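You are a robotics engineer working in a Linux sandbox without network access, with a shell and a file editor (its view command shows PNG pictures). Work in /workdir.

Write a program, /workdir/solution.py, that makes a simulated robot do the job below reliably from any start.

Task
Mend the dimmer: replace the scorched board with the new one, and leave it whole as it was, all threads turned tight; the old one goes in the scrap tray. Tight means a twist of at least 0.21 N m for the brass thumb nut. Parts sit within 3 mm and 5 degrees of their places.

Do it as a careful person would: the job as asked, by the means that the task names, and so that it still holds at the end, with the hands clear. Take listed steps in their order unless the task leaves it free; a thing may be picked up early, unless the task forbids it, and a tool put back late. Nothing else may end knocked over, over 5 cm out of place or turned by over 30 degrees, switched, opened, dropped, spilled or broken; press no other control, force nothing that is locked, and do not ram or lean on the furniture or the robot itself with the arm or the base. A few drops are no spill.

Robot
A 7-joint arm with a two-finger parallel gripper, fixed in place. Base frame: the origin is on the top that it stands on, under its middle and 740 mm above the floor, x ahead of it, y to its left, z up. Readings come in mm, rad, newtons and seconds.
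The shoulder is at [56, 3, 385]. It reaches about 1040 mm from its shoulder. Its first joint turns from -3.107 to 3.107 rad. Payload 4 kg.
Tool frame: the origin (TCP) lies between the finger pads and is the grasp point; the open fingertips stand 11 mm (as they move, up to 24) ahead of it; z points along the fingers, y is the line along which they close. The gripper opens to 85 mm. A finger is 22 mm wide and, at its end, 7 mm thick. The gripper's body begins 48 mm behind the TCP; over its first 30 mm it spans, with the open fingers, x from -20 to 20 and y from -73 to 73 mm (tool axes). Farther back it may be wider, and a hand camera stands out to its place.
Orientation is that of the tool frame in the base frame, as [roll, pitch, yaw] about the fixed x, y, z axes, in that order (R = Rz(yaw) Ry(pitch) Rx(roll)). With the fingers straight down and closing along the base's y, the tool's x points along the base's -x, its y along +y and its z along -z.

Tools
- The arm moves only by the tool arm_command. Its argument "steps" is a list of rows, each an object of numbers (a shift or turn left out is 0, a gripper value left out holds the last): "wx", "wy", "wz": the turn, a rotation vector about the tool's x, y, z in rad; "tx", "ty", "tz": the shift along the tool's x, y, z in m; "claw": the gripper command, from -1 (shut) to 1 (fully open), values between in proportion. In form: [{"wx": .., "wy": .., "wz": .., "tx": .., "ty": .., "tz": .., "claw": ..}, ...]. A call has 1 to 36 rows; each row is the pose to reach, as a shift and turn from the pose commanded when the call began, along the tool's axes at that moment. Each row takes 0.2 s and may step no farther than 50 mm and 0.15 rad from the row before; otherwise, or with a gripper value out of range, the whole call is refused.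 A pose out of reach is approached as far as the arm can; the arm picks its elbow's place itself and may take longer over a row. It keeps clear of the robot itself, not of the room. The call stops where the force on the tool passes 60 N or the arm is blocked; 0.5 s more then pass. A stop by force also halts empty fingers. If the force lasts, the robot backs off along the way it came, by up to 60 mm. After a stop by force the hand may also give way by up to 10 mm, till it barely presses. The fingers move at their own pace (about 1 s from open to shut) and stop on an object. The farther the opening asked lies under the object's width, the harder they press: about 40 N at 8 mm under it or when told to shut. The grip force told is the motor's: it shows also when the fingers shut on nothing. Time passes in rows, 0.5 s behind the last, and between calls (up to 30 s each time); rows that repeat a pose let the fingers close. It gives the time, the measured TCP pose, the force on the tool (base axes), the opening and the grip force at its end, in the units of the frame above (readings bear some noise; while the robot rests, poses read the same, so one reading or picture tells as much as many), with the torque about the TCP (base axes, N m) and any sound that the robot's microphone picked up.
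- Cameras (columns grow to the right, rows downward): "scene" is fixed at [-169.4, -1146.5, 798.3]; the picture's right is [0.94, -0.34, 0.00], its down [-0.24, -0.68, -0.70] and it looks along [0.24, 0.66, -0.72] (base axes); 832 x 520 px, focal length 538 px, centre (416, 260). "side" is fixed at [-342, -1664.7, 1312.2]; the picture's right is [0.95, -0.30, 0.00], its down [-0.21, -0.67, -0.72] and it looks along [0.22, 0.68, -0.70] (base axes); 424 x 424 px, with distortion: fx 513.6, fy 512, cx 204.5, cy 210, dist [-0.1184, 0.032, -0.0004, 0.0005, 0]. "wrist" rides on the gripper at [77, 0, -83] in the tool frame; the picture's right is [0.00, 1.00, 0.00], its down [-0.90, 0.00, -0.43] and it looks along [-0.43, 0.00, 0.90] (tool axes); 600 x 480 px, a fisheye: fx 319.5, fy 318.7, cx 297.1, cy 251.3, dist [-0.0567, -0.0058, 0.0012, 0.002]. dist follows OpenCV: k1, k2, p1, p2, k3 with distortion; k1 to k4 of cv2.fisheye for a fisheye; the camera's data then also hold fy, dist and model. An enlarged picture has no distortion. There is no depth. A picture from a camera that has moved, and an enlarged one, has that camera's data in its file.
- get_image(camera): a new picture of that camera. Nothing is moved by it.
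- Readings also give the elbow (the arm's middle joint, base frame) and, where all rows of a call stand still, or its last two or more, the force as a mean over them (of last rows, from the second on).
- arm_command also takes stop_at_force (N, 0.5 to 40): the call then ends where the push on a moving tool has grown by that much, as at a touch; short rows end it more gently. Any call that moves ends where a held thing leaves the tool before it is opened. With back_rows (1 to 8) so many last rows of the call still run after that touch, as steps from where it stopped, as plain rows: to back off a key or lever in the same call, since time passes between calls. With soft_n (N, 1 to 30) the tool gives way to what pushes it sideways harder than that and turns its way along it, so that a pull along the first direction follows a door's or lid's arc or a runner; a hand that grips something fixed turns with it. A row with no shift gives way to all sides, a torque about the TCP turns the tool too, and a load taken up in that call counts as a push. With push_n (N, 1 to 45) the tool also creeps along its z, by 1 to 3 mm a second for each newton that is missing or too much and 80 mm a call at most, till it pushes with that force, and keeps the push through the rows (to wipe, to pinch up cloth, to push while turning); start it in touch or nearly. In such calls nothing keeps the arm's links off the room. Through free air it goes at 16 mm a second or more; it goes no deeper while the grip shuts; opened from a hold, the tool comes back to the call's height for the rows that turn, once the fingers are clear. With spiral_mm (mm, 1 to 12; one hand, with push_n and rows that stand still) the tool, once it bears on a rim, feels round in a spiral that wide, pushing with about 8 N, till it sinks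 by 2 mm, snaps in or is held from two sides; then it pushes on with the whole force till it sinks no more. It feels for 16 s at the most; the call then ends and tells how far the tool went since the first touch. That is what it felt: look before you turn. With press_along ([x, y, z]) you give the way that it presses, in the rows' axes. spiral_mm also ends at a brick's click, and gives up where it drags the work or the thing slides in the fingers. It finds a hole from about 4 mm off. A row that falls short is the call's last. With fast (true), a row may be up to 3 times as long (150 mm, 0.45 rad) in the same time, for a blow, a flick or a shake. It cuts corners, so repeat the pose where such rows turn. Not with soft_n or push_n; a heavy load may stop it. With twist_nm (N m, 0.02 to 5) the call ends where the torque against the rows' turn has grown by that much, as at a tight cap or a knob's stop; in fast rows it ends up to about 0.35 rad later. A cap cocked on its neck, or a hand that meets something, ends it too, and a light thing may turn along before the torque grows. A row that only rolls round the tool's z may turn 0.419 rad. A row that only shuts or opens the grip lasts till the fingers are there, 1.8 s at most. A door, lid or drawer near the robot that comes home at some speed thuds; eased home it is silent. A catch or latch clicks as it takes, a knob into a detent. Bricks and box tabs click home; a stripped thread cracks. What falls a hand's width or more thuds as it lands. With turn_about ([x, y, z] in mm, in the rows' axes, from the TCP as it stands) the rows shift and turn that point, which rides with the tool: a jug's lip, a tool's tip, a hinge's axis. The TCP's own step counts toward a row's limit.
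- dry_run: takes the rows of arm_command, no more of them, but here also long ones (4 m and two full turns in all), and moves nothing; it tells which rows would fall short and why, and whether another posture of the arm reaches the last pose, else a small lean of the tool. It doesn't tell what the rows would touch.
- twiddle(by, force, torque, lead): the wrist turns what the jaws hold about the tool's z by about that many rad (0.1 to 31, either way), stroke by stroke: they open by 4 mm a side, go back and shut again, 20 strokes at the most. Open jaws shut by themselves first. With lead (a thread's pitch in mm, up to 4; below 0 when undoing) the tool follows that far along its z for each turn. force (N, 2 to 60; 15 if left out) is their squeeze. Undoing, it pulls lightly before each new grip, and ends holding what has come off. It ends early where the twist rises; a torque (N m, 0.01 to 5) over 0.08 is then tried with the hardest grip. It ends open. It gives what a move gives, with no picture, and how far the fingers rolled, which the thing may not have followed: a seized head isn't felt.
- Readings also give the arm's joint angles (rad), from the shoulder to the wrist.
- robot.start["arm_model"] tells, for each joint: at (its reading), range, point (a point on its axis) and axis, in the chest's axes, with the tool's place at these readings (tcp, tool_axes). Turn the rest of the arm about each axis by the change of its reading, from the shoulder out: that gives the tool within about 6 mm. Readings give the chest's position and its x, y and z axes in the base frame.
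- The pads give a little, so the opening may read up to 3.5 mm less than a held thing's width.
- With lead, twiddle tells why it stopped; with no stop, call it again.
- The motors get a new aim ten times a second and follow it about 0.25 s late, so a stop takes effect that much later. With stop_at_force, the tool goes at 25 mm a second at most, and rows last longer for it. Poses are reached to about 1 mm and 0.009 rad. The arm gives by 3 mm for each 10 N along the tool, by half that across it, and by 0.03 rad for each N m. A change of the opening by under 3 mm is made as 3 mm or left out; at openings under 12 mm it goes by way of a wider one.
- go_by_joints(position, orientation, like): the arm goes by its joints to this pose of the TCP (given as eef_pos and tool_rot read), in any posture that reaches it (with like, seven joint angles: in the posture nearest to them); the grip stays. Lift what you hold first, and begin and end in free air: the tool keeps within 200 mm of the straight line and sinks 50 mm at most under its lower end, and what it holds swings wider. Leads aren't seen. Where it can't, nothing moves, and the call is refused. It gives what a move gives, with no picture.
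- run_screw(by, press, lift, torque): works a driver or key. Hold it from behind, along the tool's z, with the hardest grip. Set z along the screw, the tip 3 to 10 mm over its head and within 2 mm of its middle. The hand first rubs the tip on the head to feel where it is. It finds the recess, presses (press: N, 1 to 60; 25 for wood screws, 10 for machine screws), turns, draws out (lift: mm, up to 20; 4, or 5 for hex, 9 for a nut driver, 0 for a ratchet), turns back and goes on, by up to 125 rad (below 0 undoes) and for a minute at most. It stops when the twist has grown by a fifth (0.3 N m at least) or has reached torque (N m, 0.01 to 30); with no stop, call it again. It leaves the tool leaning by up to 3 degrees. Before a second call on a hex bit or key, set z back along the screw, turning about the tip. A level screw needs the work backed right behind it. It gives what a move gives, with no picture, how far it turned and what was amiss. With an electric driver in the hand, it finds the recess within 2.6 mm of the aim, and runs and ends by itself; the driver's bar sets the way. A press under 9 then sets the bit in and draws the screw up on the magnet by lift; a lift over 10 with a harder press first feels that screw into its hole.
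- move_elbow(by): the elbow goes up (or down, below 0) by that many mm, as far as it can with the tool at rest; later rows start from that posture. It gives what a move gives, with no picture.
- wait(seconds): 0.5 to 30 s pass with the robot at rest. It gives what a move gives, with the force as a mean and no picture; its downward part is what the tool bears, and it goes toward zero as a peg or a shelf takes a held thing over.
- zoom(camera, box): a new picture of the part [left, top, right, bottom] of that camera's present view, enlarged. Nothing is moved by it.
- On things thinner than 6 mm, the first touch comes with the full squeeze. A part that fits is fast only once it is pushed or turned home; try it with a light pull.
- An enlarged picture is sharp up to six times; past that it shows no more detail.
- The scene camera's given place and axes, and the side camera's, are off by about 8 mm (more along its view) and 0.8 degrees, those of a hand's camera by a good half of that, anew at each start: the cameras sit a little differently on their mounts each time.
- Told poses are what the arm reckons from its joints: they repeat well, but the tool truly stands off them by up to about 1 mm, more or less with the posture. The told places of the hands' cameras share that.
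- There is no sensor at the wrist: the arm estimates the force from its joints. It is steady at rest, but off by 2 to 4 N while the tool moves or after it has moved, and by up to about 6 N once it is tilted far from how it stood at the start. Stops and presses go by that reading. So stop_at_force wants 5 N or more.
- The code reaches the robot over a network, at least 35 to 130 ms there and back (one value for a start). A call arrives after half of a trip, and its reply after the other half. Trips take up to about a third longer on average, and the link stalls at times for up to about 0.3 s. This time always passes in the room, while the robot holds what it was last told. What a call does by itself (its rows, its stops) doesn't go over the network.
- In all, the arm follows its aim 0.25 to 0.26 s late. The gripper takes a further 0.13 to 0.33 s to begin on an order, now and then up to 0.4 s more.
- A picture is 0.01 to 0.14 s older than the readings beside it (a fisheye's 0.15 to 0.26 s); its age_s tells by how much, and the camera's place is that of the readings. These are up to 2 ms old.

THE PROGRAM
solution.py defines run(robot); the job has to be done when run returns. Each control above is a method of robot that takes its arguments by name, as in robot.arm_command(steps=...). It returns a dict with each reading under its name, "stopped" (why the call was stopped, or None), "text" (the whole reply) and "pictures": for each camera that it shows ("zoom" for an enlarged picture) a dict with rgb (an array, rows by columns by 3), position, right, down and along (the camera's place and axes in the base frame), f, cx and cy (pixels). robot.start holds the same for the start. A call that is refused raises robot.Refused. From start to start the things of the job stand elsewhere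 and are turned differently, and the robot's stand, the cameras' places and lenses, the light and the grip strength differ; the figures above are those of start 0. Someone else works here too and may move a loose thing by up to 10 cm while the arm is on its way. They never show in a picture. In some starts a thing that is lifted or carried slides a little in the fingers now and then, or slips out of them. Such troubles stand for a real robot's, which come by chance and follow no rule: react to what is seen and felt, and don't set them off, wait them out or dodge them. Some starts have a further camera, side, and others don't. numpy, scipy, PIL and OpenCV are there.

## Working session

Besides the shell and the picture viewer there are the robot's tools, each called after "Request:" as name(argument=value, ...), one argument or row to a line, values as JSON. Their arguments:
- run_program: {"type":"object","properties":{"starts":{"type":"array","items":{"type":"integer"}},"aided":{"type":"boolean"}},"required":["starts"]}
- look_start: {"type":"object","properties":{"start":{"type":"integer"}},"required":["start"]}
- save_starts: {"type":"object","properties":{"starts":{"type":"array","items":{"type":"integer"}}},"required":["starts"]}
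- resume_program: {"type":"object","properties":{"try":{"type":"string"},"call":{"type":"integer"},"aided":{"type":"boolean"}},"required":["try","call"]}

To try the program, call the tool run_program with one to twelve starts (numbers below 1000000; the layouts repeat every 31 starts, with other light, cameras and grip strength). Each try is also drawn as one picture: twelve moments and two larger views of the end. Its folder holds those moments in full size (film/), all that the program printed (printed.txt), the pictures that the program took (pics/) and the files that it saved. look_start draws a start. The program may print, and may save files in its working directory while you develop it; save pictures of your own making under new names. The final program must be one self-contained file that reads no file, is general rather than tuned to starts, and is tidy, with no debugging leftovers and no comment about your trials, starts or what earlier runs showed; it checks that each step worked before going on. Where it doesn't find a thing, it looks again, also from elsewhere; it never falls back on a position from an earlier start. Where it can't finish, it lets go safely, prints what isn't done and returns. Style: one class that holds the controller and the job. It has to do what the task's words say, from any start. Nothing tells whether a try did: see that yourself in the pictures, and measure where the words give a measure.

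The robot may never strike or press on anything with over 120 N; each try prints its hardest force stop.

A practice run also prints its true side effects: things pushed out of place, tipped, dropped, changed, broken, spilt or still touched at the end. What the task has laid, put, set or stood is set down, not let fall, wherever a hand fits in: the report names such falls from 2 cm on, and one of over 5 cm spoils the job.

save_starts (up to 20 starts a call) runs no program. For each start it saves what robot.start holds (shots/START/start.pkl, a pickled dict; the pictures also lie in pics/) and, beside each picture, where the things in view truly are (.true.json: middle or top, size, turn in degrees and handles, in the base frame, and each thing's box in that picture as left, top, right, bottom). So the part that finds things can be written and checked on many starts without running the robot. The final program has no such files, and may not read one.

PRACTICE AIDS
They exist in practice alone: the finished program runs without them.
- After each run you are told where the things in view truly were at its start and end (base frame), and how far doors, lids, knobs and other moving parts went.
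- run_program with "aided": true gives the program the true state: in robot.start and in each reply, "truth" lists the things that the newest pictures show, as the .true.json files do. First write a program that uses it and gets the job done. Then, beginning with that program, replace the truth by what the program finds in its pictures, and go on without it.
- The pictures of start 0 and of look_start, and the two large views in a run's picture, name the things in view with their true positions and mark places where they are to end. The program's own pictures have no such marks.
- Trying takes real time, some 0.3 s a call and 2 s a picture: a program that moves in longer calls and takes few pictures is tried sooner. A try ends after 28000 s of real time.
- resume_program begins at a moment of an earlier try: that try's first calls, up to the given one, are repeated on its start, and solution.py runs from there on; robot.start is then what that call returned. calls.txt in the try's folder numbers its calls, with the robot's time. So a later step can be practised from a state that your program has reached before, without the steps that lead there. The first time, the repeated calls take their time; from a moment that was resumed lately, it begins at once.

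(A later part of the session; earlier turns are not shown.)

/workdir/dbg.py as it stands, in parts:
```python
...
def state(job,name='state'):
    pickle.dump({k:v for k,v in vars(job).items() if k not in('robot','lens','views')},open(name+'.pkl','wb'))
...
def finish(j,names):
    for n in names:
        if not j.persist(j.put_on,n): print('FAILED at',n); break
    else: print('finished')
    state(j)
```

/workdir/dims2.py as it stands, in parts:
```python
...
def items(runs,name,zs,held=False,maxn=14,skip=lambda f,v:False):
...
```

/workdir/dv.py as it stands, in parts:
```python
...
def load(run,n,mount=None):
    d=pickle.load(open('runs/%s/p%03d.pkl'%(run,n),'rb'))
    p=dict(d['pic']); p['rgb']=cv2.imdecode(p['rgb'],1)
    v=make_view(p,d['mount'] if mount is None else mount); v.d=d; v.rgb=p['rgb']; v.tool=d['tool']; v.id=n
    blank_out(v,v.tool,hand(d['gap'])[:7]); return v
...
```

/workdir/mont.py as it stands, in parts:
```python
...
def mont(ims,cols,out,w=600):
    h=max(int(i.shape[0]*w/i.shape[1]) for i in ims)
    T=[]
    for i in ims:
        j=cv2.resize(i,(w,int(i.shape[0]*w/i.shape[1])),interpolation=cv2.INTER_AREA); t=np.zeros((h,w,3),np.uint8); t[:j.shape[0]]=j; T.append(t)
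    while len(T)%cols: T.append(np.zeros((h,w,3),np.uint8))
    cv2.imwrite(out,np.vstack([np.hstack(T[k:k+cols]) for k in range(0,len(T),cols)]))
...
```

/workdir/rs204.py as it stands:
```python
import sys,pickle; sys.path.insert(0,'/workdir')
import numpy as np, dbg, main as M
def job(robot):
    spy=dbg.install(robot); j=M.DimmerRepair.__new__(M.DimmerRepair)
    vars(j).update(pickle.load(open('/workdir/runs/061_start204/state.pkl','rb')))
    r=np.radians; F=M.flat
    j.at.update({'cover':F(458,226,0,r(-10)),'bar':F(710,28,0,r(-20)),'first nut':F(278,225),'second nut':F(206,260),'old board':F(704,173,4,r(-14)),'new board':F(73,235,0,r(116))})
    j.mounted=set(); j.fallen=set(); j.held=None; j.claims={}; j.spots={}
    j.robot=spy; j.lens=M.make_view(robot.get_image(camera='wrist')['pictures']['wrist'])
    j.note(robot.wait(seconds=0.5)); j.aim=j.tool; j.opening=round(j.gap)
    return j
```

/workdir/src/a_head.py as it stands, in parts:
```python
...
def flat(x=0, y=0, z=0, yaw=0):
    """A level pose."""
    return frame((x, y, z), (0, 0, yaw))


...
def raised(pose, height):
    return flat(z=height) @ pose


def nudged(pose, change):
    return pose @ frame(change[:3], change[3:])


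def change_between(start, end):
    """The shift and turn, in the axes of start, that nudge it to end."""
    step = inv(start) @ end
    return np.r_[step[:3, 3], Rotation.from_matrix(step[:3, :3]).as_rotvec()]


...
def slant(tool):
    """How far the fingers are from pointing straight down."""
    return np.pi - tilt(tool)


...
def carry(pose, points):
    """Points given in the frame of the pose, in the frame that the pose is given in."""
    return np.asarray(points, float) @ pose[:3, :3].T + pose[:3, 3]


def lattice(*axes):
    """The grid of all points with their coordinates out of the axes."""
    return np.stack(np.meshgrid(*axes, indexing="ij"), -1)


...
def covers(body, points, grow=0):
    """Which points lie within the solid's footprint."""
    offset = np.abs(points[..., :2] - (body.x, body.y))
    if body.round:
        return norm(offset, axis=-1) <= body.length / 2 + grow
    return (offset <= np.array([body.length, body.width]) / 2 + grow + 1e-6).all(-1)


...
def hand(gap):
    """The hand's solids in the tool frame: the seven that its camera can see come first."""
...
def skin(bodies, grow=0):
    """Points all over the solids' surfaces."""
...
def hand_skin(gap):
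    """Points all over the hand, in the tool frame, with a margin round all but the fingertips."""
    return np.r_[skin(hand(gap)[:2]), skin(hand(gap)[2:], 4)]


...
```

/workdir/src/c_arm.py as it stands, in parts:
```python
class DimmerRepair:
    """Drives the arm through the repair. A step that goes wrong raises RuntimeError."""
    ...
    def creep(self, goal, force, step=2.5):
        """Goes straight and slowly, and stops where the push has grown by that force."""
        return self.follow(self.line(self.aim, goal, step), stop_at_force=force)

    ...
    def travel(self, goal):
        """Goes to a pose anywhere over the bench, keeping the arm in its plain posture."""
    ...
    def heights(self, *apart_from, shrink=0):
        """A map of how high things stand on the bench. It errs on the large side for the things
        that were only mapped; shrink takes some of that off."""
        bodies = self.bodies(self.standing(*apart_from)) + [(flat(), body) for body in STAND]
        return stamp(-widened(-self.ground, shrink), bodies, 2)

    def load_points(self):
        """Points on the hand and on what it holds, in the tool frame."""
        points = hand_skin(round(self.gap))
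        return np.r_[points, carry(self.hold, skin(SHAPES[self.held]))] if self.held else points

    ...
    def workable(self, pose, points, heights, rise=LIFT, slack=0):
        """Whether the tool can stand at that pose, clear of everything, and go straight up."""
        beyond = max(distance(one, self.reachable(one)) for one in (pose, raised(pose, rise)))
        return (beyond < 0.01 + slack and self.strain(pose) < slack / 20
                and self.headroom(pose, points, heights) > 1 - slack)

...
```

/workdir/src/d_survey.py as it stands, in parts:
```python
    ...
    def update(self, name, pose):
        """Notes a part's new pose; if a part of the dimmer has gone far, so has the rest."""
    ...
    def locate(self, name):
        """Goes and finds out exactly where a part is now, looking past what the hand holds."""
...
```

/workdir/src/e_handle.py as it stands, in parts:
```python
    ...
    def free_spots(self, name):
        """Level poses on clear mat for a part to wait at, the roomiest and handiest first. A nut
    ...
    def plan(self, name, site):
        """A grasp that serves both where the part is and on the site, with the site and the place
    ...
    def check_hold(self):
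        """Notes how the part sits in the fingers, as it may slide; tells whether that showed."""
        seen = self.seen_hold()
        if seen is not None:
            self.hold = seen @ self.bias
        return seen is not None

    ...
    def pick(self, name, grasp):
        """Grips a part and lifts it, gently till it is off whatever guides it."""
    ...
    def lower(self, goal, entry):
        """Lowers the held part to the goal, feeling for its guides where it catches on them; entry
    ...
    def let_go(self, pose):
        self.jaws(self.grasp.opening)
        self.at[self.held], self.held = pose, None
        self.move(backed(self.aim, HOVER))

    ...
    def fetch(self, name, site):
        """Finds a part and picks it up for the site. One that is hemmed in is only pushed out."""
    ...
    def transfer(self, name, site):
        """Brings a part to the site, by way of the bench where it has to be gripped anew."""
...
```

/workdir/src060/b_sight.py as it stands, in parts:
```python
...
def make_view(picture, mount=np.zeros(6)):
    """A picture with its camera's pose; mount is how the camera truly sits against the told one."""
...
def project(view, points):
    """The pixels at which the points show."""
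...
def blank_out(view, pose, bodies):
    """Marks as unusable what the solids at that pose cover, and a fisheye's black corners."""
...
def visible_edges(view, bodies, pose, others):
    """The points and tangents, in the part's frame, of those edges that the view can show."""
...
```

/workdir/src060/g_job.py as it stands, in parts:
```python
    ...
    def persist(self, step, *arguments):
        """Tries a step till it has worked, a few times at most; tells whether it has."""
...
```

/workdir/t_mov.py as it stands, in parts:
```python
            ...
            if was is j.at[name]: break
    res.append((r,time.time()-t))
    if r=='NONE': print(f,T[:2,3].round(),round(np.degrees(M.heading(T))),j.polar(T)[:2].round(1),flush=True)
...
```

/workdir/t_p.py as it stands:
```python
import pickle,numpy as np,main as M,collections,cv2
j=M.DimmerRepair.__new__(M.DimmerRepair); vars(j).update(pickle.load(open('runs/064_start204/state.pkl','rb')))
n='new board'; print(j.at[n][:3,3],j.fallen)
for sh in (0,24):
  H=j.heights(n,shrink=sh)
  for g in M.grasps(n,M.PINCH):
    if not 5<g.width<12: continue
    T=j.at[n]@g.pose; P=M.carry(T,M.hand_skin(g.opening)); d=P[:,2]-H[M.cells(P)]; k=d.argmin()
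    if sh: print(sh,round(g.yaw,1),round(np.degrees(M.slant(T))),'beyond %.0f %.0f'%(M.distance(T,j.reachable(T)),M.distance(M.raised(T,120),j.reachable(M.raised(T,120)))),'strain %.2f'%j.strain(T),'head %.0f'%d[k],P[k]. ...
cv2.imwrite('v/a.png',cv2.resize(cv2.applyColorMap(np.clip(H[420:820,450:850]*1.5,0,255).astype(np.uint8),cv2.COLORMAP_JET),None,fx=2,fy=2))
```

```bash
cd /workdir && cat >> rs204.py <<'E'
N='new board'
def truemap(j):
    xy=(M.lattice(np.arange(j.ground.shape[0]),np.arange(j.ground.shape[1]))*M.CELL-M.MAP_SPAN)
    near=(xy[...,0]<150)&(xy[...,1]>216)
    j.ground[near]=np.minimum(j.ground[near],140); j.ground[near&(xy[...,1]<335)]=0
def plant(j,x,y,deg):
    T=M.flat(x,y,0,np.radians(deg)); here=j.at[N]; j.at[N]=T; g=j.plan(N,'bench')[0]; j.at[N]=here
    dbg.log('PLANT',x,y,deg,'kind',g.kind,g.width,np.degrees(M.slant(T@g.pose))); print('plant',x,y,deg,'kind',g.kind,g.width,round(np.degrees(M.slant(T@g.pose))))
    H=j.heights(N,shrink=24); pts=M.hand_skin(g.opening)
    if not j.workable(here@g.pose,pts,H):
        ok=[s for s in j.free_spots(N) if j.workable(s@g.pose,pts,H)]
        j.places=lambda n,s: ok; j.transfer(N,'bench'); del j.places
    j.locate(N); j.pick(N,g)
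    part=M.carry(T,M.skin(M.BOARD)); aim=M.raised(T,5)@M.inv(j.hold)
    shifts=sorted(M.lattice(*[np.arange(-120,121,4)]*2,[0]).reshape(-1,3),key=M.norm)
    out=next(M.flat(*s)@aim for s in shifts if not M.covers(M.STAND[0],part+s,12).any() and j.workable(M.flat(*s)@aim,j.load_points(),j.heights(shrink=24)))
    j.travel(M.raised(out,60)); j.check_hold(); j.creep(out,10,5); j.creep(aim,10,5); j.lower(T,0); j.let_go(T)
    j.at[N]=M.flat(3,-2)@T
def recover(j):
    dbg.log('RECOVER'); ok=j.persist(j.transfer,N,'bench'); print('recovered',ok,dbg.xyy(j.at[N]).round()); return ok
E
cat > solution.py <<'E'
import sys; sys.path.insert(0,'/workdir')
import rs204 as R, dbg, main as M
def run(robot):
    j=R.job(robot); R.truemap(j)
    try:
        if not R.recover(j): return
        j.persist(j.transfer,'second nut','bench') if 0 else None
        for p in [(133,183,-108),(131,153,131),(108,216,10)]:
            R.plant(j,*p)
            if not R.recover(j): return
        dbg.finish(j,['new board'])
    finally: dbg.state(j)
E
python - <<'E'
import pickle,numpy as np,main as M,rs204 as R
j=M.DimmerRepair.__new__(M.DimmerRepair); vars(j).update(pickle.load(open('runs/062_start204/state.pkl','rb'))); R.truemap(j)
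for p in [(73,235,116),(133,183,-108),(131,153,131),(108,216,10),(137,138,121),(143,202,-16),(142,130,-53),(131,165,-22),(122,146,121),(132,195,129)]:
    j.at['new board']=M.flat(p[0],p[1],0,np.radians(p[2]))
    try: g,_,goal=j.plan('new board','bench'); print(p,g.kind,g.width,round(np.degrees(M.slant(j.at['new board']@g.pose))),goal[:2,3])
    except RuntimeError: print(p,None)
E
```

```text
(73, 235, 116) None
(133, 183, -108) 2 1.6 14 [ 99. 297.]
(131, 153, 131) 2 1.6 21 [153. 243.]
(108, 216, 10) 2 26.4 0 [ 81. 279.]
(137, 138, 121) 2 1.6 28 [153. 243.]
(143, 202, -16) 2 9.3 7 [ 63. 279.]
(142, 130, -53) 2 9.3 21 [153. 243.]
(131, 165, -22) 2 26.4 21 [ 81. 279.]
(122, 146, 121) 2 1.6 28 [153. 243.]
(132, 195, 129) 2 1.6 21 [153. 243.]
```

```bash
cd /workdir && python - <<'E'
s=open('t_mov.py').read()
s=s.replace("""    res.append((r,time.time()-t))""","""    if r!='NONE' and site=='bench' and 'nut' not in name:
        n=0
        try:
            while site=='bench' and n<5: j.at[name]=goal; g,site,goal=j.plan(name,'chassis'); n+=1
        except RuntimeError: n=9
        r+=' then %d'%n
        if n>1: print('chain',n,f,T[:2,3].round(),j.at[name][:2,3])
    res.append((r,time.time()-t))""")
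open('t_mov.py','w').write(s)
E
(OMP_NUM_THREADS=1 python t_mov.py 400 'new board' 7 > m1.txt &  OMP_NUM_THREADS=1 python t_mov.py 400 'new board' 6 > m2.txt; wait); cat m1.txt m2.txt; sed -i 's/064_start/062_start/; s/^n=.new board.;/import rs204; rs204.truemap(j); n="new board";/; s/if not 5<g.width<12: continue/if g.width<20 or g.cost>1.1: continue/' t_p.py; python t_p.py
```

```text
runs/057_start177/state.pkl [ 63. 181.] -84 [  1.6 180.7]
runs/056_start159/state.pkl [118. 178.] -85 [  1.3 187.8]
runs/059_start190/state.pkl [120. 189.] -92 [  1.3 198. ]
NONE 3
shoves 0 kind 0 bench w22 then 1 1
shoves 0 kind 0 bench w24 then 1 16
shoves 0 kind 0 chassis w22 174
shoves 0 kind 0 chassis w24 185
shoves 0 kind 1 bench w24 then 1 1
shoves 0 kind 2 bench w2 then 1 11
shoves 0 kind 2 bench w26 then 1 8
shoves 0 kind 2 bench w9 then 1 1
time [0.  0.3 2.2]
runs/059_start190/state.pkl [108. 179.] -77 [  1.3 185.2]
runs/057_start177/state.pkl [ 73. 185.] -69 [  1.5 185.9]
runs/057_start177/state.pkl [102. 214.] -75 [  1.4 217.8]
NONE 3
shoves 0 kind 0 bench w22 then 1 1
shoves 0 kind 0 bench w24 then 1 9
shoves 0 kind 0 chassis w22 172
shoves 0 kind 0 chassis w24 191
shoves 0 kind 1 bench w22 then 1 1
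shoves 0 kind 2 bench w2 then 1 5
shoves 0 kind 2 bench w26 then 1 13
shoves 0 kind 2 bench w9 then 1 5
time [0.  0.3 2.2]
[ 74.43 234.37  -0.  ] set()
24 0.0 0 beyond 0 0 strain -2.05 head -50 [-16. 380.  90.] [104. -18. -62.]
24 3.1 0 beyond 0 0 strain 0.29 head -11 [ 64. 214.  90.] [ 80.  18. -62.]
24 0.0 7 beyond 0 0 strain -2.05 head -62 [-20. 388.  78.] [104. -18. -62.]
24 0.0 7 beyond 0 0 strain -2.04 head -40 [ 23. 361. 100.] [ 80.   9. -62.]
24 3.1 7 beyond 0 0 strain 0.28 head -23 [ 79. 185.  78.] [104.  18. -62.]
24 3.1 7 beyond 0 0 strain 0.29 head -39 [ 30. 362. 101.] [-56. -16. -79.]
24 0.0 14 beyond 0 0 strain -2.04 head -75 [-23. 394.  65.] [104. -18. -62.]
24 0.0 14 beyond 30 21 strain -2.03 head -29 [ 32. 362. 111.] [ 88.  18. -62.]
24 3.1 14 beyond 30 21 strain 0.27 head -36 [ 82. 178.  65.] [104.  18. -62.]
24 3.1 14 beyond 0 0 strain 0.28 head -47 [  4. 360.  93.] [-56.   8. -79.]
```

```bash
cd /workdir && sed -i 's/j.ground\[near&(xy\[...,1\]<335)\]=0/j.ground[near\&(xy[...,1]<372)]=0/' rs204.py && cat > solution.py <<'E'
import sys; sys.path.insert(0,'/workdir')
import rs204 as R, dbg, main as M
def run(robot):
    j=R.job(robot); real=j.ground.copy(); R.truemap(j)
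    try:
        j.places=lambda n,s: [M.flat(190,140,0,2.3)]
        if not R.recover(j): return
        del j.places; j.ground=real
        for p in [(133,183,-108),(143,202,-16),(137,138,121),(131,165,-22)]:
            R.plant(j,*p)
            if not R.recover(j): return
        dbg.finish(j,['new board'])
    finally: dbg.state(j)
E
python - <<'E'
import pickle,numpy as np,main as M,rs204 as R
j=M.DimmerRepair.__new__(M.DimmerRepair); vars(j).update(pickle.load(open('runs/062_start204/state.pkl','rb'))); real=j.ground.copy(); R.truemap(j)
for s in [(190,140,2.3),(207,166,2.3),(153,243,2.1),(220,140,2.3),(230,130,2.0)]:
    j.places=lambda n,_: [M.flat(s[0],s[1],0,s[2])]
    try: g,_,goal=j.plan('new board','bench'); print(s,g.kind,g.width,round(np.degrees(M.slant(goal@g.pose))))
    except RuntimeError: print(s,None)
del j.places; j.ground=real
for p in [(133,183,-108),(143,202,-16),(137,138,121),(131,165,-22)]:
    j.at['new board']=M.flat(p[0],p[1],0,np.radians(p[2]))
    try: g,_,goal=j.plan('new board','bench'); print(p,g.kind,g.width,round(np.degrees(M.slant(j.at['new board']@g.pose))),goal[:2,3])
    except RuntimeError: print(p,None)
E
```

```text
(190, 140, 2.3) None
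(207, 166, 2.3) 2 9.3 14
(153, 243, 2.1) 2 26.4 0
(220, 140, 2.3) 2 9.3 14
(230, 130, 2.0) 2 9.3 14
(133, 183, -108) 2 1.6 14 [ 99. 297.]
(143, 202, -16) 2 9.3 7 [153. 243.]
(137, 138, 121) 2 1.6 28 [153. 243.]
(131, 165, -22) 2 26.4 21 [ 99. 261.]
```

```bash
cd /workdir && sed -i 's/M.flat(190,140,0,2.3)/M.flat(153,243,0,2.1)/' solution.py
```

```text
(no output)
```

Request:
resume_program(
  try="060_start204",
  call=672,
)

```text
start 204: the program crashed; ended at 1729 s after 63 calls; force stops 0; side effects: su board is still touched; picture: runs/065_start204/film.png
truly, at the start (base frame, mm): dimmer chassis middle [436.0, 77.0, 57.0], turned -3.0 degrees; new board middle [207.0, 166.0, 24.0], turned 131.0 degrees; vented cover middle [436.0, 77.0, 72.0], turned -3.0 degrees; brass thumb nut middle [342.0, 82.0, 103.0], turned -3.0 degrees; brass thumb nut middle [530.0, 72.0, 103.0], turned -3.0 degrees; scrap top [703.0, 174.0, 4.0], turned -14.0 degrees
truly, at the end (base frame, mm): dimmer chassis middle [436.0, 77.0, 57.0], turned -3.0 degrees; new board middle [151.0, 244.0, 78.0], turned 120.0 degrees; orange retaining bar middle [710.0, 28.0, 6.0], turned -20.0 degrees; vented cover middle [458.0, 226.0, 48.0], turned -10.0 degrees; brass thumb nut middle [278.0, 225.0, 8.0], turned 64.0 degrees; brass thumb nut middle [206.0, 260.0, 8.0], turned -150.0 degrees; scorched board middle [704.0, 173.0, 28.0], turned -14.0 degrees; scrap top [703.0, 174.0, 4.0], turned -14.0 degrees; parts bin middle [-13.0, 455.0, 63.0], turned 4.0 degrees; leaflet middle [463.0, 406.0, 133.0], turned -11.0 degrees
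Trouble: something is in the way of the new board.
Trouble: something is in the way of the new board.
Trouble: something is in the way of the new board.
Trouble: something is in the way of the new board.
Trouble: something is in the way of the new board.
Trouble: something is in the way of the new board.
Trouble: something is in the way of the new board.
Trouble: something is in the way of the new board.
recovered False [ 75. 234.  -0. 116.]
Traceback (most recent call last):
  File "solution.py", line 13, in run
    finally: dbg.state(j)
             ~~~~~~~~~^^^
  File "/workdir/dbg.py", line 76, in state
    pickle.dump({k:v for k,v in vars(job).items() if k not in('robot','lens','views')},open(name+'.pkl','wb'))
    ~~~~~~~~~~~^^^^^^^^^^^^^^^^^^^^^^^^^^^^^^^^^^^^^^^^^^^^^^^^^^^^^^^^^^^^^^^^^^^^^^^^^^^^^^^^^^^^^^^^^^^^^^^
AttributeError: Can't get local object 'run.<locals>.<lambda>'
```

```bash
cd /workdir && grep -v "   miss" runs/065_start204/log.txt | cut -c1-250 | sed -n 7,44p; ls runs/065_start204/pics | grep png | head -14 | tr '\n' ' '
```

```text
[  14]   #4 arm_com 1  t 1634.6 [60.0, 259.6, 214.7] F [0.4, 0.8, -1.1] gap 36.0 0.0 q [ 1.06  0.3  -0.62  2.35  0.33  0.57  0.09] 
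[  16]   #5 arm_com 6  t 1636.5 [44.8, 292.1, 82.9] F [0.0, 0.0, -1.1] gap 36.0 0.1 q [ 1.54  0.71 -0.11  2.36  0.72  0.11 -0.32] 
[  18]  fit p002 board  q 0.61 n 290 [ 75.17 233.83  -0.   116.01] change [-0.26 -0.28 -0.   -0.   -0.    0.08]
[  19]   #8 arm_com 1  t 1639.0 [45.4, 292.7, 55.8] F [-0.6, 1.1, 0.4] gap 36.0 0.1 q [ 1.63  0.79  0.01  2.36  0.73 -0.01 -0.33] 
[  20]   #9 arm_com 1  t 1639.8 [45.2, 292.8, 56.4] F [0.1, 1.3, 0.4] gap 36.0 0.1 q [ 1.63  0.79  0.02  2.37  0.73 -0.02 -0.33] 
[  21]   #10 arm_com 1  t 1640.7 [44.9, 293.2, 56.4] F [-0.4, 0.2, -1.0] gap 36.0 0.1 q [ 1.63  0.79  0.02  2.37  0.74 -0.03 -0.33] 
[  22]   #11 arm_com 1  t 1641.5 [44.5, 293.7, 56.3] F [-0.6, 0.3, -0.8] gap 36.0 0.1 q [ 1.63  0.79  0.02  2.37  0.74 -0.02 -0.33] 
[  23]   #12 arm_com 6 {'stop_at_force': 10} t 1643.3 [45.8, 293.8, 28.2] F [0.3, 0.8, 0.4] gap 36.0 0.0 q [ 1.7   0.89  0.11  2.36  0.71 -0.14 -0.31] 
[  24]   #13 arm_com 1  t 1644.0 [45.6, 294.1, 28.1] F [0.4, 0.5, 0.3] gap 36.0 0.0 q [ 1.7   0.89  0.11  2.36  0.71 -0.13 -0.31] 
[  24]   #14 arm_com 1  t 1644.8 [45.6, 294.1, 28.1] F [0.4, 0.5, 0.2] gap 36.0 0.1 q [ 1.7   0.89  0.11  2.36  0.71 -0.13 -0.31] 
[  25]   #15 arm_com 1  t 1645.6 [45.6, 294.1, 28.1] F [0.3, 0.5, 0.4] gap 36.0 0.2 q [ 1.7   0.89  0.11  2.36  0.71 -0.13 -0.31] 
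[  26]   #16 arm_com 1  t 1646.4 [45.1, 293.3, 28.0] F [1.6, 1.7, -0.2] gap 36.0 0.1 q [ 1.7   0.89  0.11  2.35  0.71 -0.12 -0.32] 
[  27]   #17 arm_com 1  t 1647.8 [45.1, 293.4, 28.1] F [1.4, 1.7, 0.1] gap 26.0 39.7 q [ 1.7   0.89  0.11  2.35  0.71 -0.12 -0.32] 
[  30]  fit p003 board HELD q 0.58 n 164 [ 74.72 234.     0.84 116.04] change [ 0.3   0.3   0.84  0.3  -0.13 -0.22]
[  30]  fit p003 board HELD q 0.58 n 164 [ 74.72 234.     0.84 116.04] change [ 0.31  0.3   0.84  0.3  -0.14 -0.22]
[  32]   #20 arm_com 1  t 1650.0 [45.0, 293.4, 32.8] F [0.5, 1.2, -3.9] gap 26.0 40.0 q [ 1.69  0.87  0.1   2.36  0.72 -0.11 -0.32] 
[  38]   #21 arm_com 18 {'stop_at_force': 10} t 1654.8 [133.2, 277.8, 33.3] F [-3.7, 2.3, -1.6] gap 26.0 40.2 q [ 1.44  0.88  0.17  2.38  0.86 -0.16 -0.15] 
[  38] set_down bench
[  38] planned new board kind 2 cost 0.0 tilt 0 -> 0
[  42]   #22 arm_com 10  t 1657.7 [118.5, 300.2, 83.1] F [0.8, 0.9, -0.1] gap 26.0 39.9 q [ 1.23  0.72 -0.2   2.33  0.9   0.17 -0.17] 
[  45]  fit p004 board HELD q 0.70 n 163 [152.64 242.67  55.3  120.16] change [-0.11  0.3   0.57  0.35 -0.09 -0.2 ]
[  45]  fit p004 board HELD q 0.70 n 163 [152.65 242.65  55.29 120.17] change [-0.13  0.3   0.56  0.35 -0.08 -0.2 ]
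[  48]   #25 arm_com 11 {'stop_at_force': 9} t 1662.1 [118.2, 303.7, 39.8] F [0.4, -0.7, -1.1] gap 26.0 39.4 q [ 1.44  0.85  0.1   2.34  0.93 -0.11 -0.19] ["stopped in row 11: the force on the tool changed by as much as was asked; the commanded pose 
[  48] lowered new board 0 False gap 9.2 [153.   243.     0.   120.32]
[  48] !! set_down raised something is in the way of the new board
[  48] back_off
[  51]   #26 arm_com 9 {'stop_at_force': 25} t 1664.5 [118.3, 302.9, 79.8] F [0.0, 0.5, -2.1] gap 26.0 39.7 q [ 1.26  0.72 -0.14  2.34  0.92  0.11 -0.18] 
[  51] set_down bench
[  51] planned new board kind 2 cost 0.0 tilt 0 -> 0
[  53]   #27 arm_com 7  t 1666.8 [119.0, 300.4, 82.7] F [-0.1, 1.6, -1.7] gap 26.0 40.2 q [ 1.21  0.73 -0.22  2.32  0.91  0.19 -0.18] 
[  56]  fit p005 board HELD q 0.70 n 164 [152.64 242.65  55.38 119.83] change [ 0.21  0.32  0.7   0.32 -0.16 -0.27]
[  57]  fit p005 board HELD q 0.70 n 164 [152.63 242.66  55.38 119.83] change [ 0.22  0.32  0.7   0.31 -0.16 -0.26]
[  61]   #30 arm_com 11 {'stop_at_force': 9} t 1671.3 [119.1, 301.8, 41.0] F [-0.7, 1.9, 0.1] gap 26.0 40.1 q [ 1.41  0.84  0.05  2.33  0.96 -0.06 -0.23] ["stopped in row 11: the force on the tool changed by as much as was asked; the commanded pose n
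[  61] lowered new board 0 False gap 11.3 [153.   243.     0.   120.32]
[  61] !! set_down raised something is in the way of the new board
[  61] back_off
[  63]   #31 arm_com 9 {'stop_at_force': 25} t 1673.7 [118.2, 301.1, 80.3] F [-0.6, 0.8, -3.9] gap 26.0 39.3 q [ 1.22  0.73 -0.21  2.32  0.91  0.18 -0.18] 
[  63] set_down bench
730_wrist.png 734_zoom.png 738_zoom.png 750_zoom.png 755_zoom.png 760_zoom.png 765_zoom.png 770_zoom.png 775_zoom.png 780_zoom.png 786_zoom.png 791_zoom.png 
```

View /workdir/runs/065_start204/film.png

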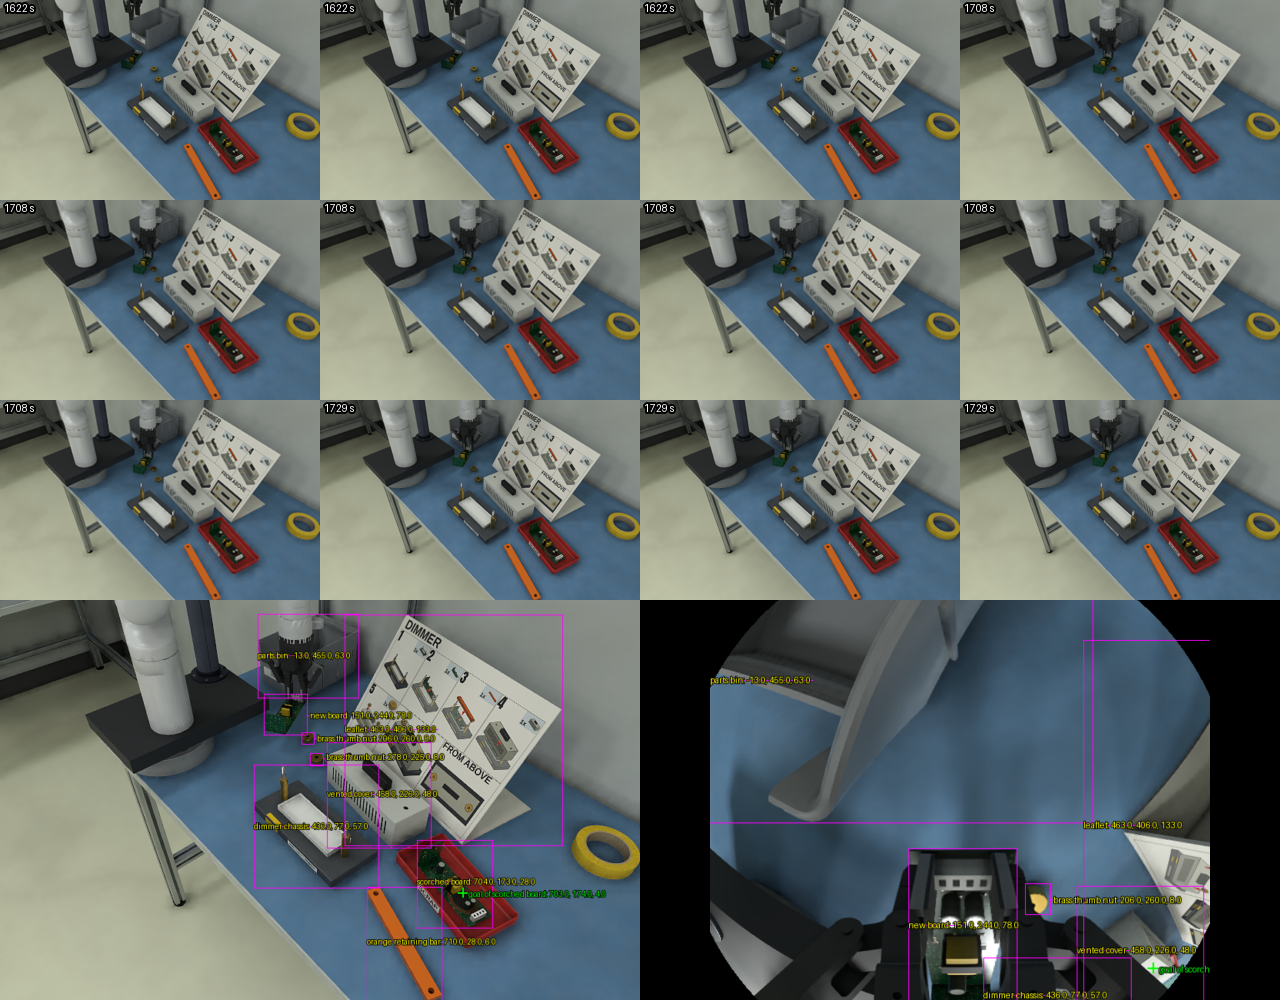

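```bash
cd /workdir && cat > solution.py <<'E'
import sys; sys.path.insert(0,'/workdir')
import rs204 as R, dbg, main as M
def run(robot):
    j=R.job(robot); real=j.ground.copy(); R.truemap(j)
    try:
        j.fetch(R.N,'bench'); j.ground=real
        if not R.recover(j): return
        for p in [(133,183,-108),(143,202,-16),(137,138,121),(131,165,-22)]:
            R.plant(j,*p)
            if not R.recover(j): return
        dbg.finish(j,['new board'])
    finally: dbg.state(j)
E
```

```text
(no output)
```

Request:
resume_program(
  try="060_start204",
  call=672,
)

```text
start 204: the program crashed; ended at 1717 s after 55 calls; force stops 0; side effects: su board is still touched; picture: runs/066_start204/film.png
truly, at the start (base frame, mm): dimmer chassis middle [436.0, 77.0, 57.0], turned -3.0 degrees; new board middle [207.0, 166.0, 24.0], turned 131.0 degrees; vented cover middle [436.0, 77.0, 72.0], turned -3.0 degrees; brass thumb nut middle [342.0, 82.0, 103.0], turned -3.0 degrees; brass thumb nut middle [530.0, 72.0, 103.0], turned -3.0 degrees; scrap top [703.0, 174.0, 4.0], turned -14.0 degrees
truly, at the end (base frame, mm): dimmer chassis middle [436.0, 77.0, 57.0], turned -3.0 degrees; new board middle [134.0, 297.0, 24.0], turned -150.0 degrees; orange retaining bar middle [710.0, 28.0, 6.0], turned -20.0 degrees; vented cover middle [458.0, 226.0, 48.0], turned -10.0 degrees; brass thumb nut middle [278.0, 225.0, 8.0], turned 64.0 degrees; brass thumb nut middle [206.0, 260.0, 8.0], turned -150.0 degrees; scorched board middle [704.0, 173.0, 28.0], turned -14.0 degrees; scrap top [703.0, 174.0, 4.0], turned -14.0 degrees; parts bin middle [-14.0, 455.0, 63.0], turned 4.0 degrees; leaflet middle [463.0, 406.0, 133.0], turned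 -11.0 degrees
recovered True [ 99. 261.   0.   0.]
plant 133 183 -108 kind 2 1.6 14
Traceback (most recent call last):
  File "solution.py", line 9, in run
    R.plant(j,*p)
    ~~~~~~~^^^^^^
  File "/workdir/rs204.py", line 23, in plant
    j.places=lambda n,s: ok; j.transfer(N,'bench'); del j.places
                             ~~~~~~~~~~^^^^^^^^^^^
  File "/workdir/main.py", line 1629, in transfer
    if self.set_down(site) == site:
       ~~~~~~~~~~~~~^^^^^^
  File "/workdir/dbg.py", line 33, in g
    try: return f(self,*a,**k)
                ~^^^^^^^^^^^^^
  File "/workdir/main.py", line 1601, in set_down
    raise RuntimeError(f"something is in the way of the {name}")
RuntimeError: something is in the way of the new board

During handling of the above exception, another exception occurred:

Traceback (most recent call last):
  File "solution.py", line 12, in run
    finally: dbg.state(j)
             ~~~~~~~~~^^^
  File "/workdir/dbg.py", line 76, in state
    pickle.dump({k:v for k,v in vars(job).items() if k not in('robot','lens','views')},open(name+'.pkl','wb'))
    ~~~~~~~~~~~^^^^^^^^^^^^^^^^^^^^^^^^^^^^^^^^^^^^^^^^^^^^^^^^^^^^^^^^^^^^^^^^^^^^^^^^^^^^^^^^^^^^^^^^^^^^^^^
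AttributeError: Can't get local object 'plant.<locals>.<lambda>'
```

```bash
cd /workdir && grep -v "   miss" runs/066_start204/log.txt | cut -c1-230 | sed -n '24,90p' | grep -v "arm_com 1 "
```

```text
[  51]   #20 arm_com 20  t 1662.4 [165.5, 261.8, 123.6] F [-0.5, 0.2, -0.8] gap 26.0 39.7 q [ 0.99  0.58 -0.25  2.38  0.59  0.24 -1.77] 
[  53]   #21 arm_com 2  t 1663.3 [165.8, 261.6, 82.4] F [1.2, 1.1, -0.2] gap 26.0 40.4 q [ 1.14  0.7  -0.05  2.4   0.64  0.05 -1.81] 
[  56]  fit p004 board HELD q 0.78 n 166 [100.04 262.25  55.18  -0.52] change [-0.18  0.82  0.38  0.15 -0.17 -0.65]
[  56]  fit p004 board HELD q 0.76 n 166 [100.02 262.24  55.17  -0.52] change [-0.2   0.82  0.37  0.14 -0.16 -0.65]
[  60]   #24 arm_com 11 {'stop_at_force': 9} t 1667.8 [165.4, 262.1, 31.7] F [0.2, 1.1, -0.2] gap 26.0 40.3 q [ 1.28  0.88  0.14  2.4   0.71 -0.17 -1.89] 
[  65]   #27 arm_com 9 {'stop_at_force': 5} t 1671.3 [165.6, 262.1, 28.1] F [1.2, 2.1, -0.6] gap 26.0 40.2 q [ 1.29  0.9   0.15  2.4   0.7  -0.2  -1.88] ["stopped in row 7: the force on the tool changed by as much as was asked; th
[  65] lowered new board 0 True gap -0.0 [ 99. 261.   0.   0.]
[  67]   #29 arm_com 2  t 1673.5 [165.3, 261.3, 83.5] F [-0.3, 1.1, -2.2] gap 36.0 0.1 q [ 1.15  0.7  -0.05  2.4   0.71  0.05 -1.89] 
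[  70]  fit p005 board  q 0.73 n 288 [ 99.08 261.75  -0.    -0.59] change [ 0.08  0.75 -0.    0.   -0.   -0.59]
[  72] planned new board kind 2 cost 1.0 tilt 0 -> 0
[  72] PLANT 133 183 -108 kind 2 1.6 13.999999999999995
[  72] locate new board
[  75]   #32 arm_com 6  t 1679.0 [124.8, 261.4, 214.3] F [1.7, 1.5, -0.8] gap 36.0 0.1 q [ 0.81  0.32 -0.62  2.32  0.34  0.59 -1.7 ] 
[  78]  fit p006 board  q 0.75 n 325 [ 99.93 261.9   -0.    -0.53] change [ 0.93  0.9  -0.    0.   -0.   -0.53]
[  78] pick new board
[  85]   #36 arm_com 20  t 1687.4 [98.5, 262.0, 87.0] F [1.8, 2.1, -0.6] gap 42.0 0.0 q [ 1.4   0.69 -0.03  2.45  1.11  0.02 -0.97] 
[  88]  fit p007 board  q 0.67 n 306 [100.37 260.97  -0.    -0.47] change [ 0.45 -0.93  0.    0.   -0.    0.06]
[  92]   #42 arm_com 6 {'stop_at_force': 10} t 1693.7 [99.4, 261.0, 32.0] F [-0.8, 0.8, -0.6] gap 42.0 0.0 q [ 1.7   0.92  0.37  2.46  0.96 -0.35 -0.84] 
[  99]  fit p008 board HELD q 0.69 n 243 [ 99.96 261.25   0.71  -0.28] change [-0.31  0.2   0.59 -0.25 -0.48  0.09]
[  99]  fit p008 board HELD q 0.70 n 244 [ 99.98 261.21   0.68  -0.27] change [-0.3   0.16  0.56 -0.29 -0.5   0.1 ]
[  99] set_down bench
[ 108]   #48 arm_com 20  t 1703.9 [109.4, 270.7, 334.5] F [-0.5, 0.2, -1.6] gap 22.8 40.2 q [ 0.31  0.09 -1.13  2.07  0.09  1.03 -0.67] 
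[ 116]   #49 arm_com 20  t 1709.3 [135.1, 297.3, 230.9] F [-0.3, 1.3, -1.2] gap 22.4 39.4 q [ 0.77  0.36 -0.69  2.19  0.36  0.7  -2.75] 
[ 120]   #50 arm_com 7  t 1711.3 [135.1, 296.9, 87.3] F [-1.4, 0.7, -1.2] gap 22.4 40.2 q [ 1.27  0.69 -0.07  2.33  0.31  0.13 -2.68] 
[ 124]  fit p009 board HELD q 0.40 n 244 [ 135.49  296.3    53.84 -150.07] change [ 0.33  0.15 -1.15 -1.79 -0.38 -0.01]
[ 124]  fit p009 board HELD q 0.41 n 250 [ 134.2   299.84   44.32 -151.17] change [ -0.36  -3.58 -10.65  -4.19  -0.33  -1.13]
[ 130]   #53 arm_com 11 {'stop_at_force': 9} t 1716.5 [133.9, 297.7, 39.4] F [0.0, 1.0, 0.0] gap 22.0 39.4 q [ 1.35  0.85  0.02  2.33  0.29 -0.04 -2.67] ["stopped in row 11: the force on the tool changed by as much as was asked; t
[ 130] lowered new board 0 False gap 7.4 [ 135.  297.    0. -150.]
[ 130] !! set_down raised something is in the way of the new board
```

```bash
cd /workdir && cat > t_r.py <<'E'
import pickle,numpy as np,main as M,cv2,mont,sys
np.set_printoptions(suppress=True,precision=1,linewidth=200)
d=pickle.load(open('runs/066_start204/p009.pkl','rb')); p=dict(d['pic']); p['rgb']=cv2.imdecode(p['rgb'],1)
v=M.make_view(p,d['mount']); v.tool=d['tool']; M.blank_out(v,d['tool'],M.hand(d['gap'])[:7]); piv=v.tool@M.flat(z=16); T0=v.tool@d['hold']; ims=[]
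def draw(T):
    im=p['rgb'][:,:,::-1].copy(); e=M.visible_edges(v,M.BOARD,T,())
    for q in M.project(v,M.carry(T,e[:,:3])): cv2.circle(im,tuple(q.round().astype(int).tolist()),1,(0,0,255),-1)
    ims.append(im)
rel=lambda T: M.change_between(piv,T@M.inv(T0)@piv)*[1,1,1,57.3,57.3,57.3]
res=[]
for dz in (0,5,10):
  for rot in (-0.2,-0.1,0,0.1,0.2):
    T=M.nudged(piv,np.array([0,0,dz,0,rot,0]))@M.inv(piv)@T0
    r=M.fit([v],M.BOARD,T,M.IN_HAND,10,(),piv); r2=M.fit([v],M.BOARD,r.pose,M.IN_HAND,3,(),piv); res.append(r2)
    print(dz,rot,round(r.quality,2),rel(r.pose),round(r2.quality,2),rel(r2.pose))
draw(T0); draw(max(res,key=lambda r:r.quality).pose); mont.mont(ims,2,'v/a.png',750)
E
python t_r.py
```

```text
0 -0.2 0.49 [-2.  -0.8 10.8 -0.9 -4.4  1.6] 0.47 [-1.9 -0.9 10.8 -0.9 -5.2  1.6]
0 -0.1 0.47 [-2.1 -0.8 10.8 -0.8 -4.   1.7] 0.47 [-1.9 -0.9 10.8 -0.9 -4.7  1.7]
0 0 0.34 [ 1.8  0.1  2.7 -0.6  5.4  1.2] 0.41 [ 1.2  0.3  4.1 -1.5  4.   0.8]
0 0.1 0.44 [-2.3 -0.6 10.8 -0.6 -1.7  1.8] 0.46 [-2.  -0.8 10.8 -0.9 -4.6  1.7]
0 0.2 0.35 [ 1.4  0.1  2.9 -0.4  7.2  0.7] 0.35 [ 1.3  0.2  3.7 -1.   4.5  1. ]
5 -0.2 0.51 [-2.  -0.8 10.8 -0.8 -4.7  1.6] 0.47 [-1.9 -0.9 10.8 -0.9 -5.3  1.6]
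5 -0.1 0.49 [-1.9 -0.8 10.8 -0.8 -5.6  1.6] 0.48 [-1.9 -0.8 10.8 -0.9 -5.8  1.6]
5 0 0.42 [ 1.1  0.3  4.  -1.5  4.3  0.7] 0.45 [ 1.   0.3  4.3 -2.   3.4  0.5]
5 0.1 0.29 [ 2.3 -0.7  2.  -0.9  5.7  0.9] 0.47 [ 2.8 -1.3  1.3 -1.7 -1.4  0.9]
5 0.2 0.35 [ 1.9  0.1  2.4 -0.1  6.9  1.2] 0.36 [ 1.5  0.2  3.6 -0.9  4.5  1.1]
10 -0.2 0.5 [-1.8 -0.8 10.8 -0.8 -5.8  1.6] 0.47 [-1.9 -0.9 10.8 -0.9 -5.2  1.6]
10 -0.1 0.51 [-1.8 -0.6 10.8 -0.7 -7.6  1.4] 0.48 [-1.9 -0.8 10.8 -0.9 -6.3  1.6]
10 0 0.53 [-1.8 -0.7 10.7 -0.7 -5.6  1.6] 0.47 [-1.9 -0.8 10.8 -0.9 -5.8  1.6]
10 0.1 0.47 [-1.8 -0.7 10.7 -0.7 -5.5  1.7] 0.47 [-1.9 -0.8 10.8 -0.9 -5.9  1.6]
10 0.2 0.32 [ 2.9 -0.9  0.7 -0.4  6.9  1.2] 0.45 [ 3.3 -1.4  0.1 -1.  -1.3  1.2]
```

View /workdir/v/a.png

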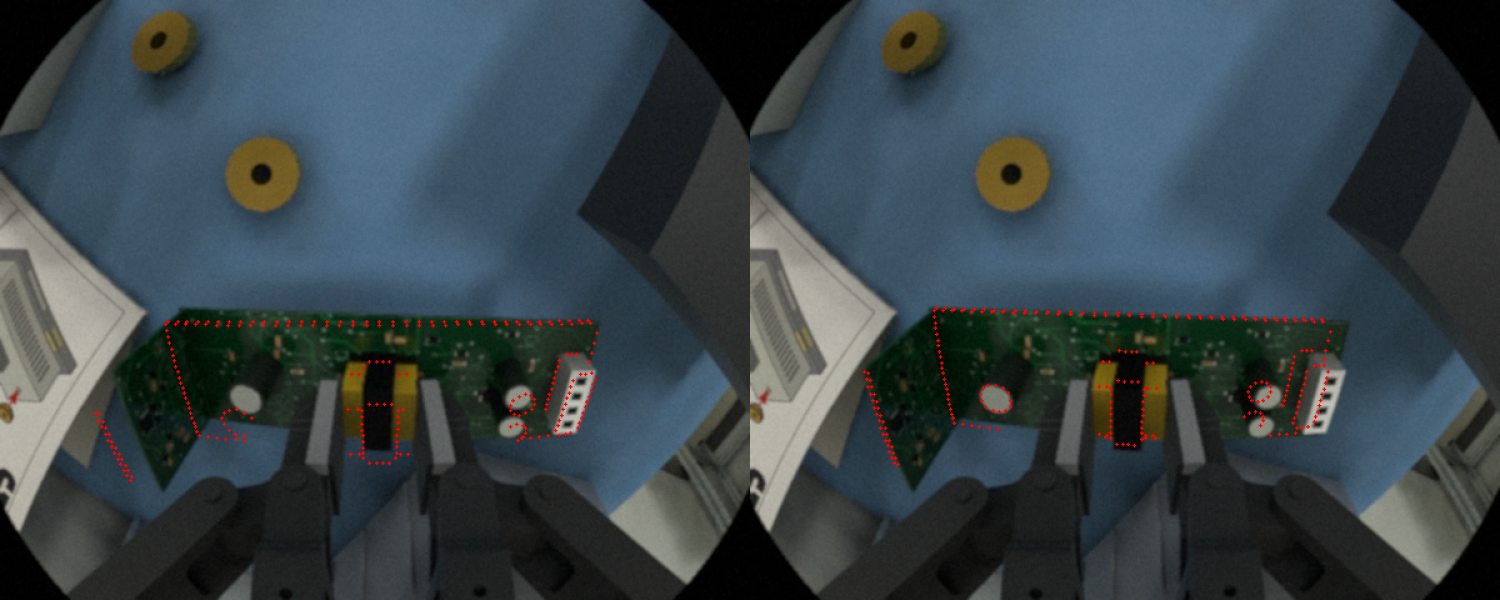

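```bash
cd /workdir && grep -v "   miss" runs/066_start204/log.txt | cut -c1-170 | grep -E "#4[2-9]|#5[0-3]"; cat >> t_r.py <<'E'
print()
for D in [(4,1,4,0.05,0.1,0.05),(4,2,4,0.1,0.1,0.1)]:
    r=M.fit([v],M.BOARD,T0,D,10,(),piv); r2=M.fit([v],M.BOARD,r.pose,D,4,(),piv); print(D,round(r.quality,2),rel(r.pose),round(r2.quality,2),rel(r2.pose))
E
python t_r.py | tail -2; python - <<'E'
import glob,re,collections,numpy as np
Q=collections.defaultdict(list)
for f in sorted(glob.glob('runs/0[45][0-9]_*/log.txt')):
    P=collections.defaultdict(list)
    for m in re.finditer(r'fit (p\d+) (\w+) HELD q ([\d.]+) n (\d+).*change (.*)',open(f).read()): P[m[1],m[2]].append((float(m[3]),m[5]))
    for (p,n),v in P.items():
        q=max(v)[0]; Q[n].append(q)
        if q<0.52 and n=='board': print(f,p,n,max(v))
for n,q in Q.items(): print(n,len(q),np.percentile(q,[0,1,5,25,50]).round(2))
E
```

```text
[  92]   #42 arm_com 6 {'stop_at_force': 10} t 1693.7 [99.4, 261.0, 32.0] F [-0.8, 0.8, -0.6] gap 42.0 0.0 q [ 1.7   0.92  0.37  2.46  0.96 -0.35 -0.84] 
[  93]   #43 arm_com 1  t 1694.5 [99.4, 260.9, 32.0] F [-0.9, 0.9, -0.7] gap 42.0 0.0 q [ 1.7   0.92  0.37  2.46  0.96 -0.35 -0.84] 
[  94]   #44 arm_com 1  t 1695.2 [99.4, 261.0, 32.0] F [-0.9, 0.8, -0.7] gap 42.0 0.0 q [ 1.7   0.92  0.37  2.46  0.96 -0.35 -0.84] 
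[  95]   #45 arm_com 1  t 1696.9 [99.4, 261.3, 32.0] F [0.6, 0.9, -0.4] gap 22.0 39.8 q [ 1.68  0.92  0.36  2.46  0.98 -0.35 -0.84] 
[ 108]   #48 arm_com 20  t 1703.9 [109.4, 270.7, 334.5] F [-0.5, 0.2, -1.6] gap 22.8 40.2 q [ 0.31  0.09 -1.13  2.07  0.09  1.03 -0.67] 
[ 116]   #49 arm_com 20  t 1709.3 [135.1, 297.3, 230.9] F [-0.3, 1.3, -1.2] gap 22.4 39.4 q [ 0.77  0.36 -0.69  2.19  0.36  0.7  -2.75] 
[ 120]   #50 arm_com 7  t 1711.3 [135.1, 296.9, 87.3] F [-1.4, 0.7, -1.2] gap 22.4 40.2 q [ 1.27  0.69 -0.07  2.33  0.31  0.13 -2.68] 
[ 130]   #53 arm_com 11 {'stop_at_force': 9} t 1716.5 [133.9, 297.7, 39.4] F [0.0, 1.0, 0.0] gap 22.0 39.4 q [ 1.35  0.85  0.02  2.33  0.29 -0.04 -2.67] ["stopped in row 
(4, 1, 4, 0.05, 0.1, 0.05) 0.45 [-2.2 -0.8 10.6 -1.2 -2.1  2.2] 0.49 [-2.1 -0.9 10.9 -1.1 -2.5  2. ]
(4, 2, 4, 0.1, 0.1, 0.1) 0.48 [ 3.6 -1.5  0.  -1.  -1.2  1.4] 0.44 [ 3.4 -1.5  0.1 -1.1 -1.3  1.2]
nut 915 [0.54 0.82 0.86 0.9  0.92]
cover 565 [0.62 0.69 0.75 0.83 0.88]
bar 595 [0.67 0.8  0.87 0.9  0.91]
board 609 [0.52 0.55 0.66 0.76 0.83]
```

```bash
cd /workdir && sed -i "s/j.places=lambda n,s: ok; j.transfer(N,'bench'); del j.places/j.places=lambda n,s: [p for p in ok if j.mat[M.cells(p[:3,3])]]; j.persist(j.transfer,N,'bench'); del j.places/" rs204.py
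```

```text
(no output)
```

Request:
resume_program(
  try="060_start204",
  call=672,
)

```text
start 204: the program crashed; ended at 1876 s after 165 calls; force stops 0; side effects: su board is still touched; picture: runs/067_start204/film.png
truly, at the start (base frame, mm): dimmer chassis middle [436.0, 77.0, 57.0], turned -3.0 degrees; new board middle [207.0, 166.0, 24.0], turned 131.0 degrees; vented cover middle [436.0, 77.0, 72.0], turned -3.0 degrees; brass thumb nut middle [342.0, 82.0, 103.0], turned -3.0 degrees; brass thumb nut middle [530.0, 72.0, 103.0], turned -3.0 degrees; scrap top [703.0, 174.0, 4.0], turned -14.0 degrees
truly, at the end (base frame, mm): dimmer chassis middle [436.0, 77.0, 57.0], turned -3.0 degrees; new board middle [152.0, 261.0, 24.0], turned -70.0 degrees; orange retaining bar middle [710.0, 28.0, 6.0], turned -20.0 degrees; vented cover middle [458.0, 226.0, 48.0], turned -10.0 degrees; brass thumb nut middle [278.0, 225.0, 8.0], turned 64.0 degrees; brass thumb nut middle [206.0, 260.0, 8.0], turned -150.0 degrees; scorched board middle [704.0, 173.0, 28.0], turned -14.0 degrees; scrap top [703.0, 174.0, 4.0], turned -14.0 degrees; parts bin middle [-13.0, 454.0, 63.0], turned 5.0 degrees; leaflet middle [463.0, 406.0, 133.0], turned -11.0 degrees
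recovered True [ 99. 261.   0.   0.]
plant 133 183 -108 kind 2 1.6 14
recovered True [  99.  297.    0. -160.]
plant 143 202 -16 kind 2 9.3 7
Traceback (most recent call last):
  File "solution.py", line 9, in run
    R.plant(j,*p)
    ~~~~~~~^^^^^^
  File "/workdir/rs204.py", line 24, in plant
    j.locate(N); j.pick(N,g)
                 ~~~~~~^^^^^
  File "/workdir/dbg.py", line 33, in g
    try: return f(self,*a,**k)
                ~^^^^^^^^^^^^^
  File "/workdir/main.py", line 1476, in pick
    self.straddle(name, grasp)
    ~~~~~~~~~~~~~^^^^^^^^^^^^^
  File "/workdir/main.py", line 1441, in straddle
    raise RuntimeError(f"something is in the way of the fingers at the {name}")
RuntimeError: something is in the way of the fingers at the new board
```

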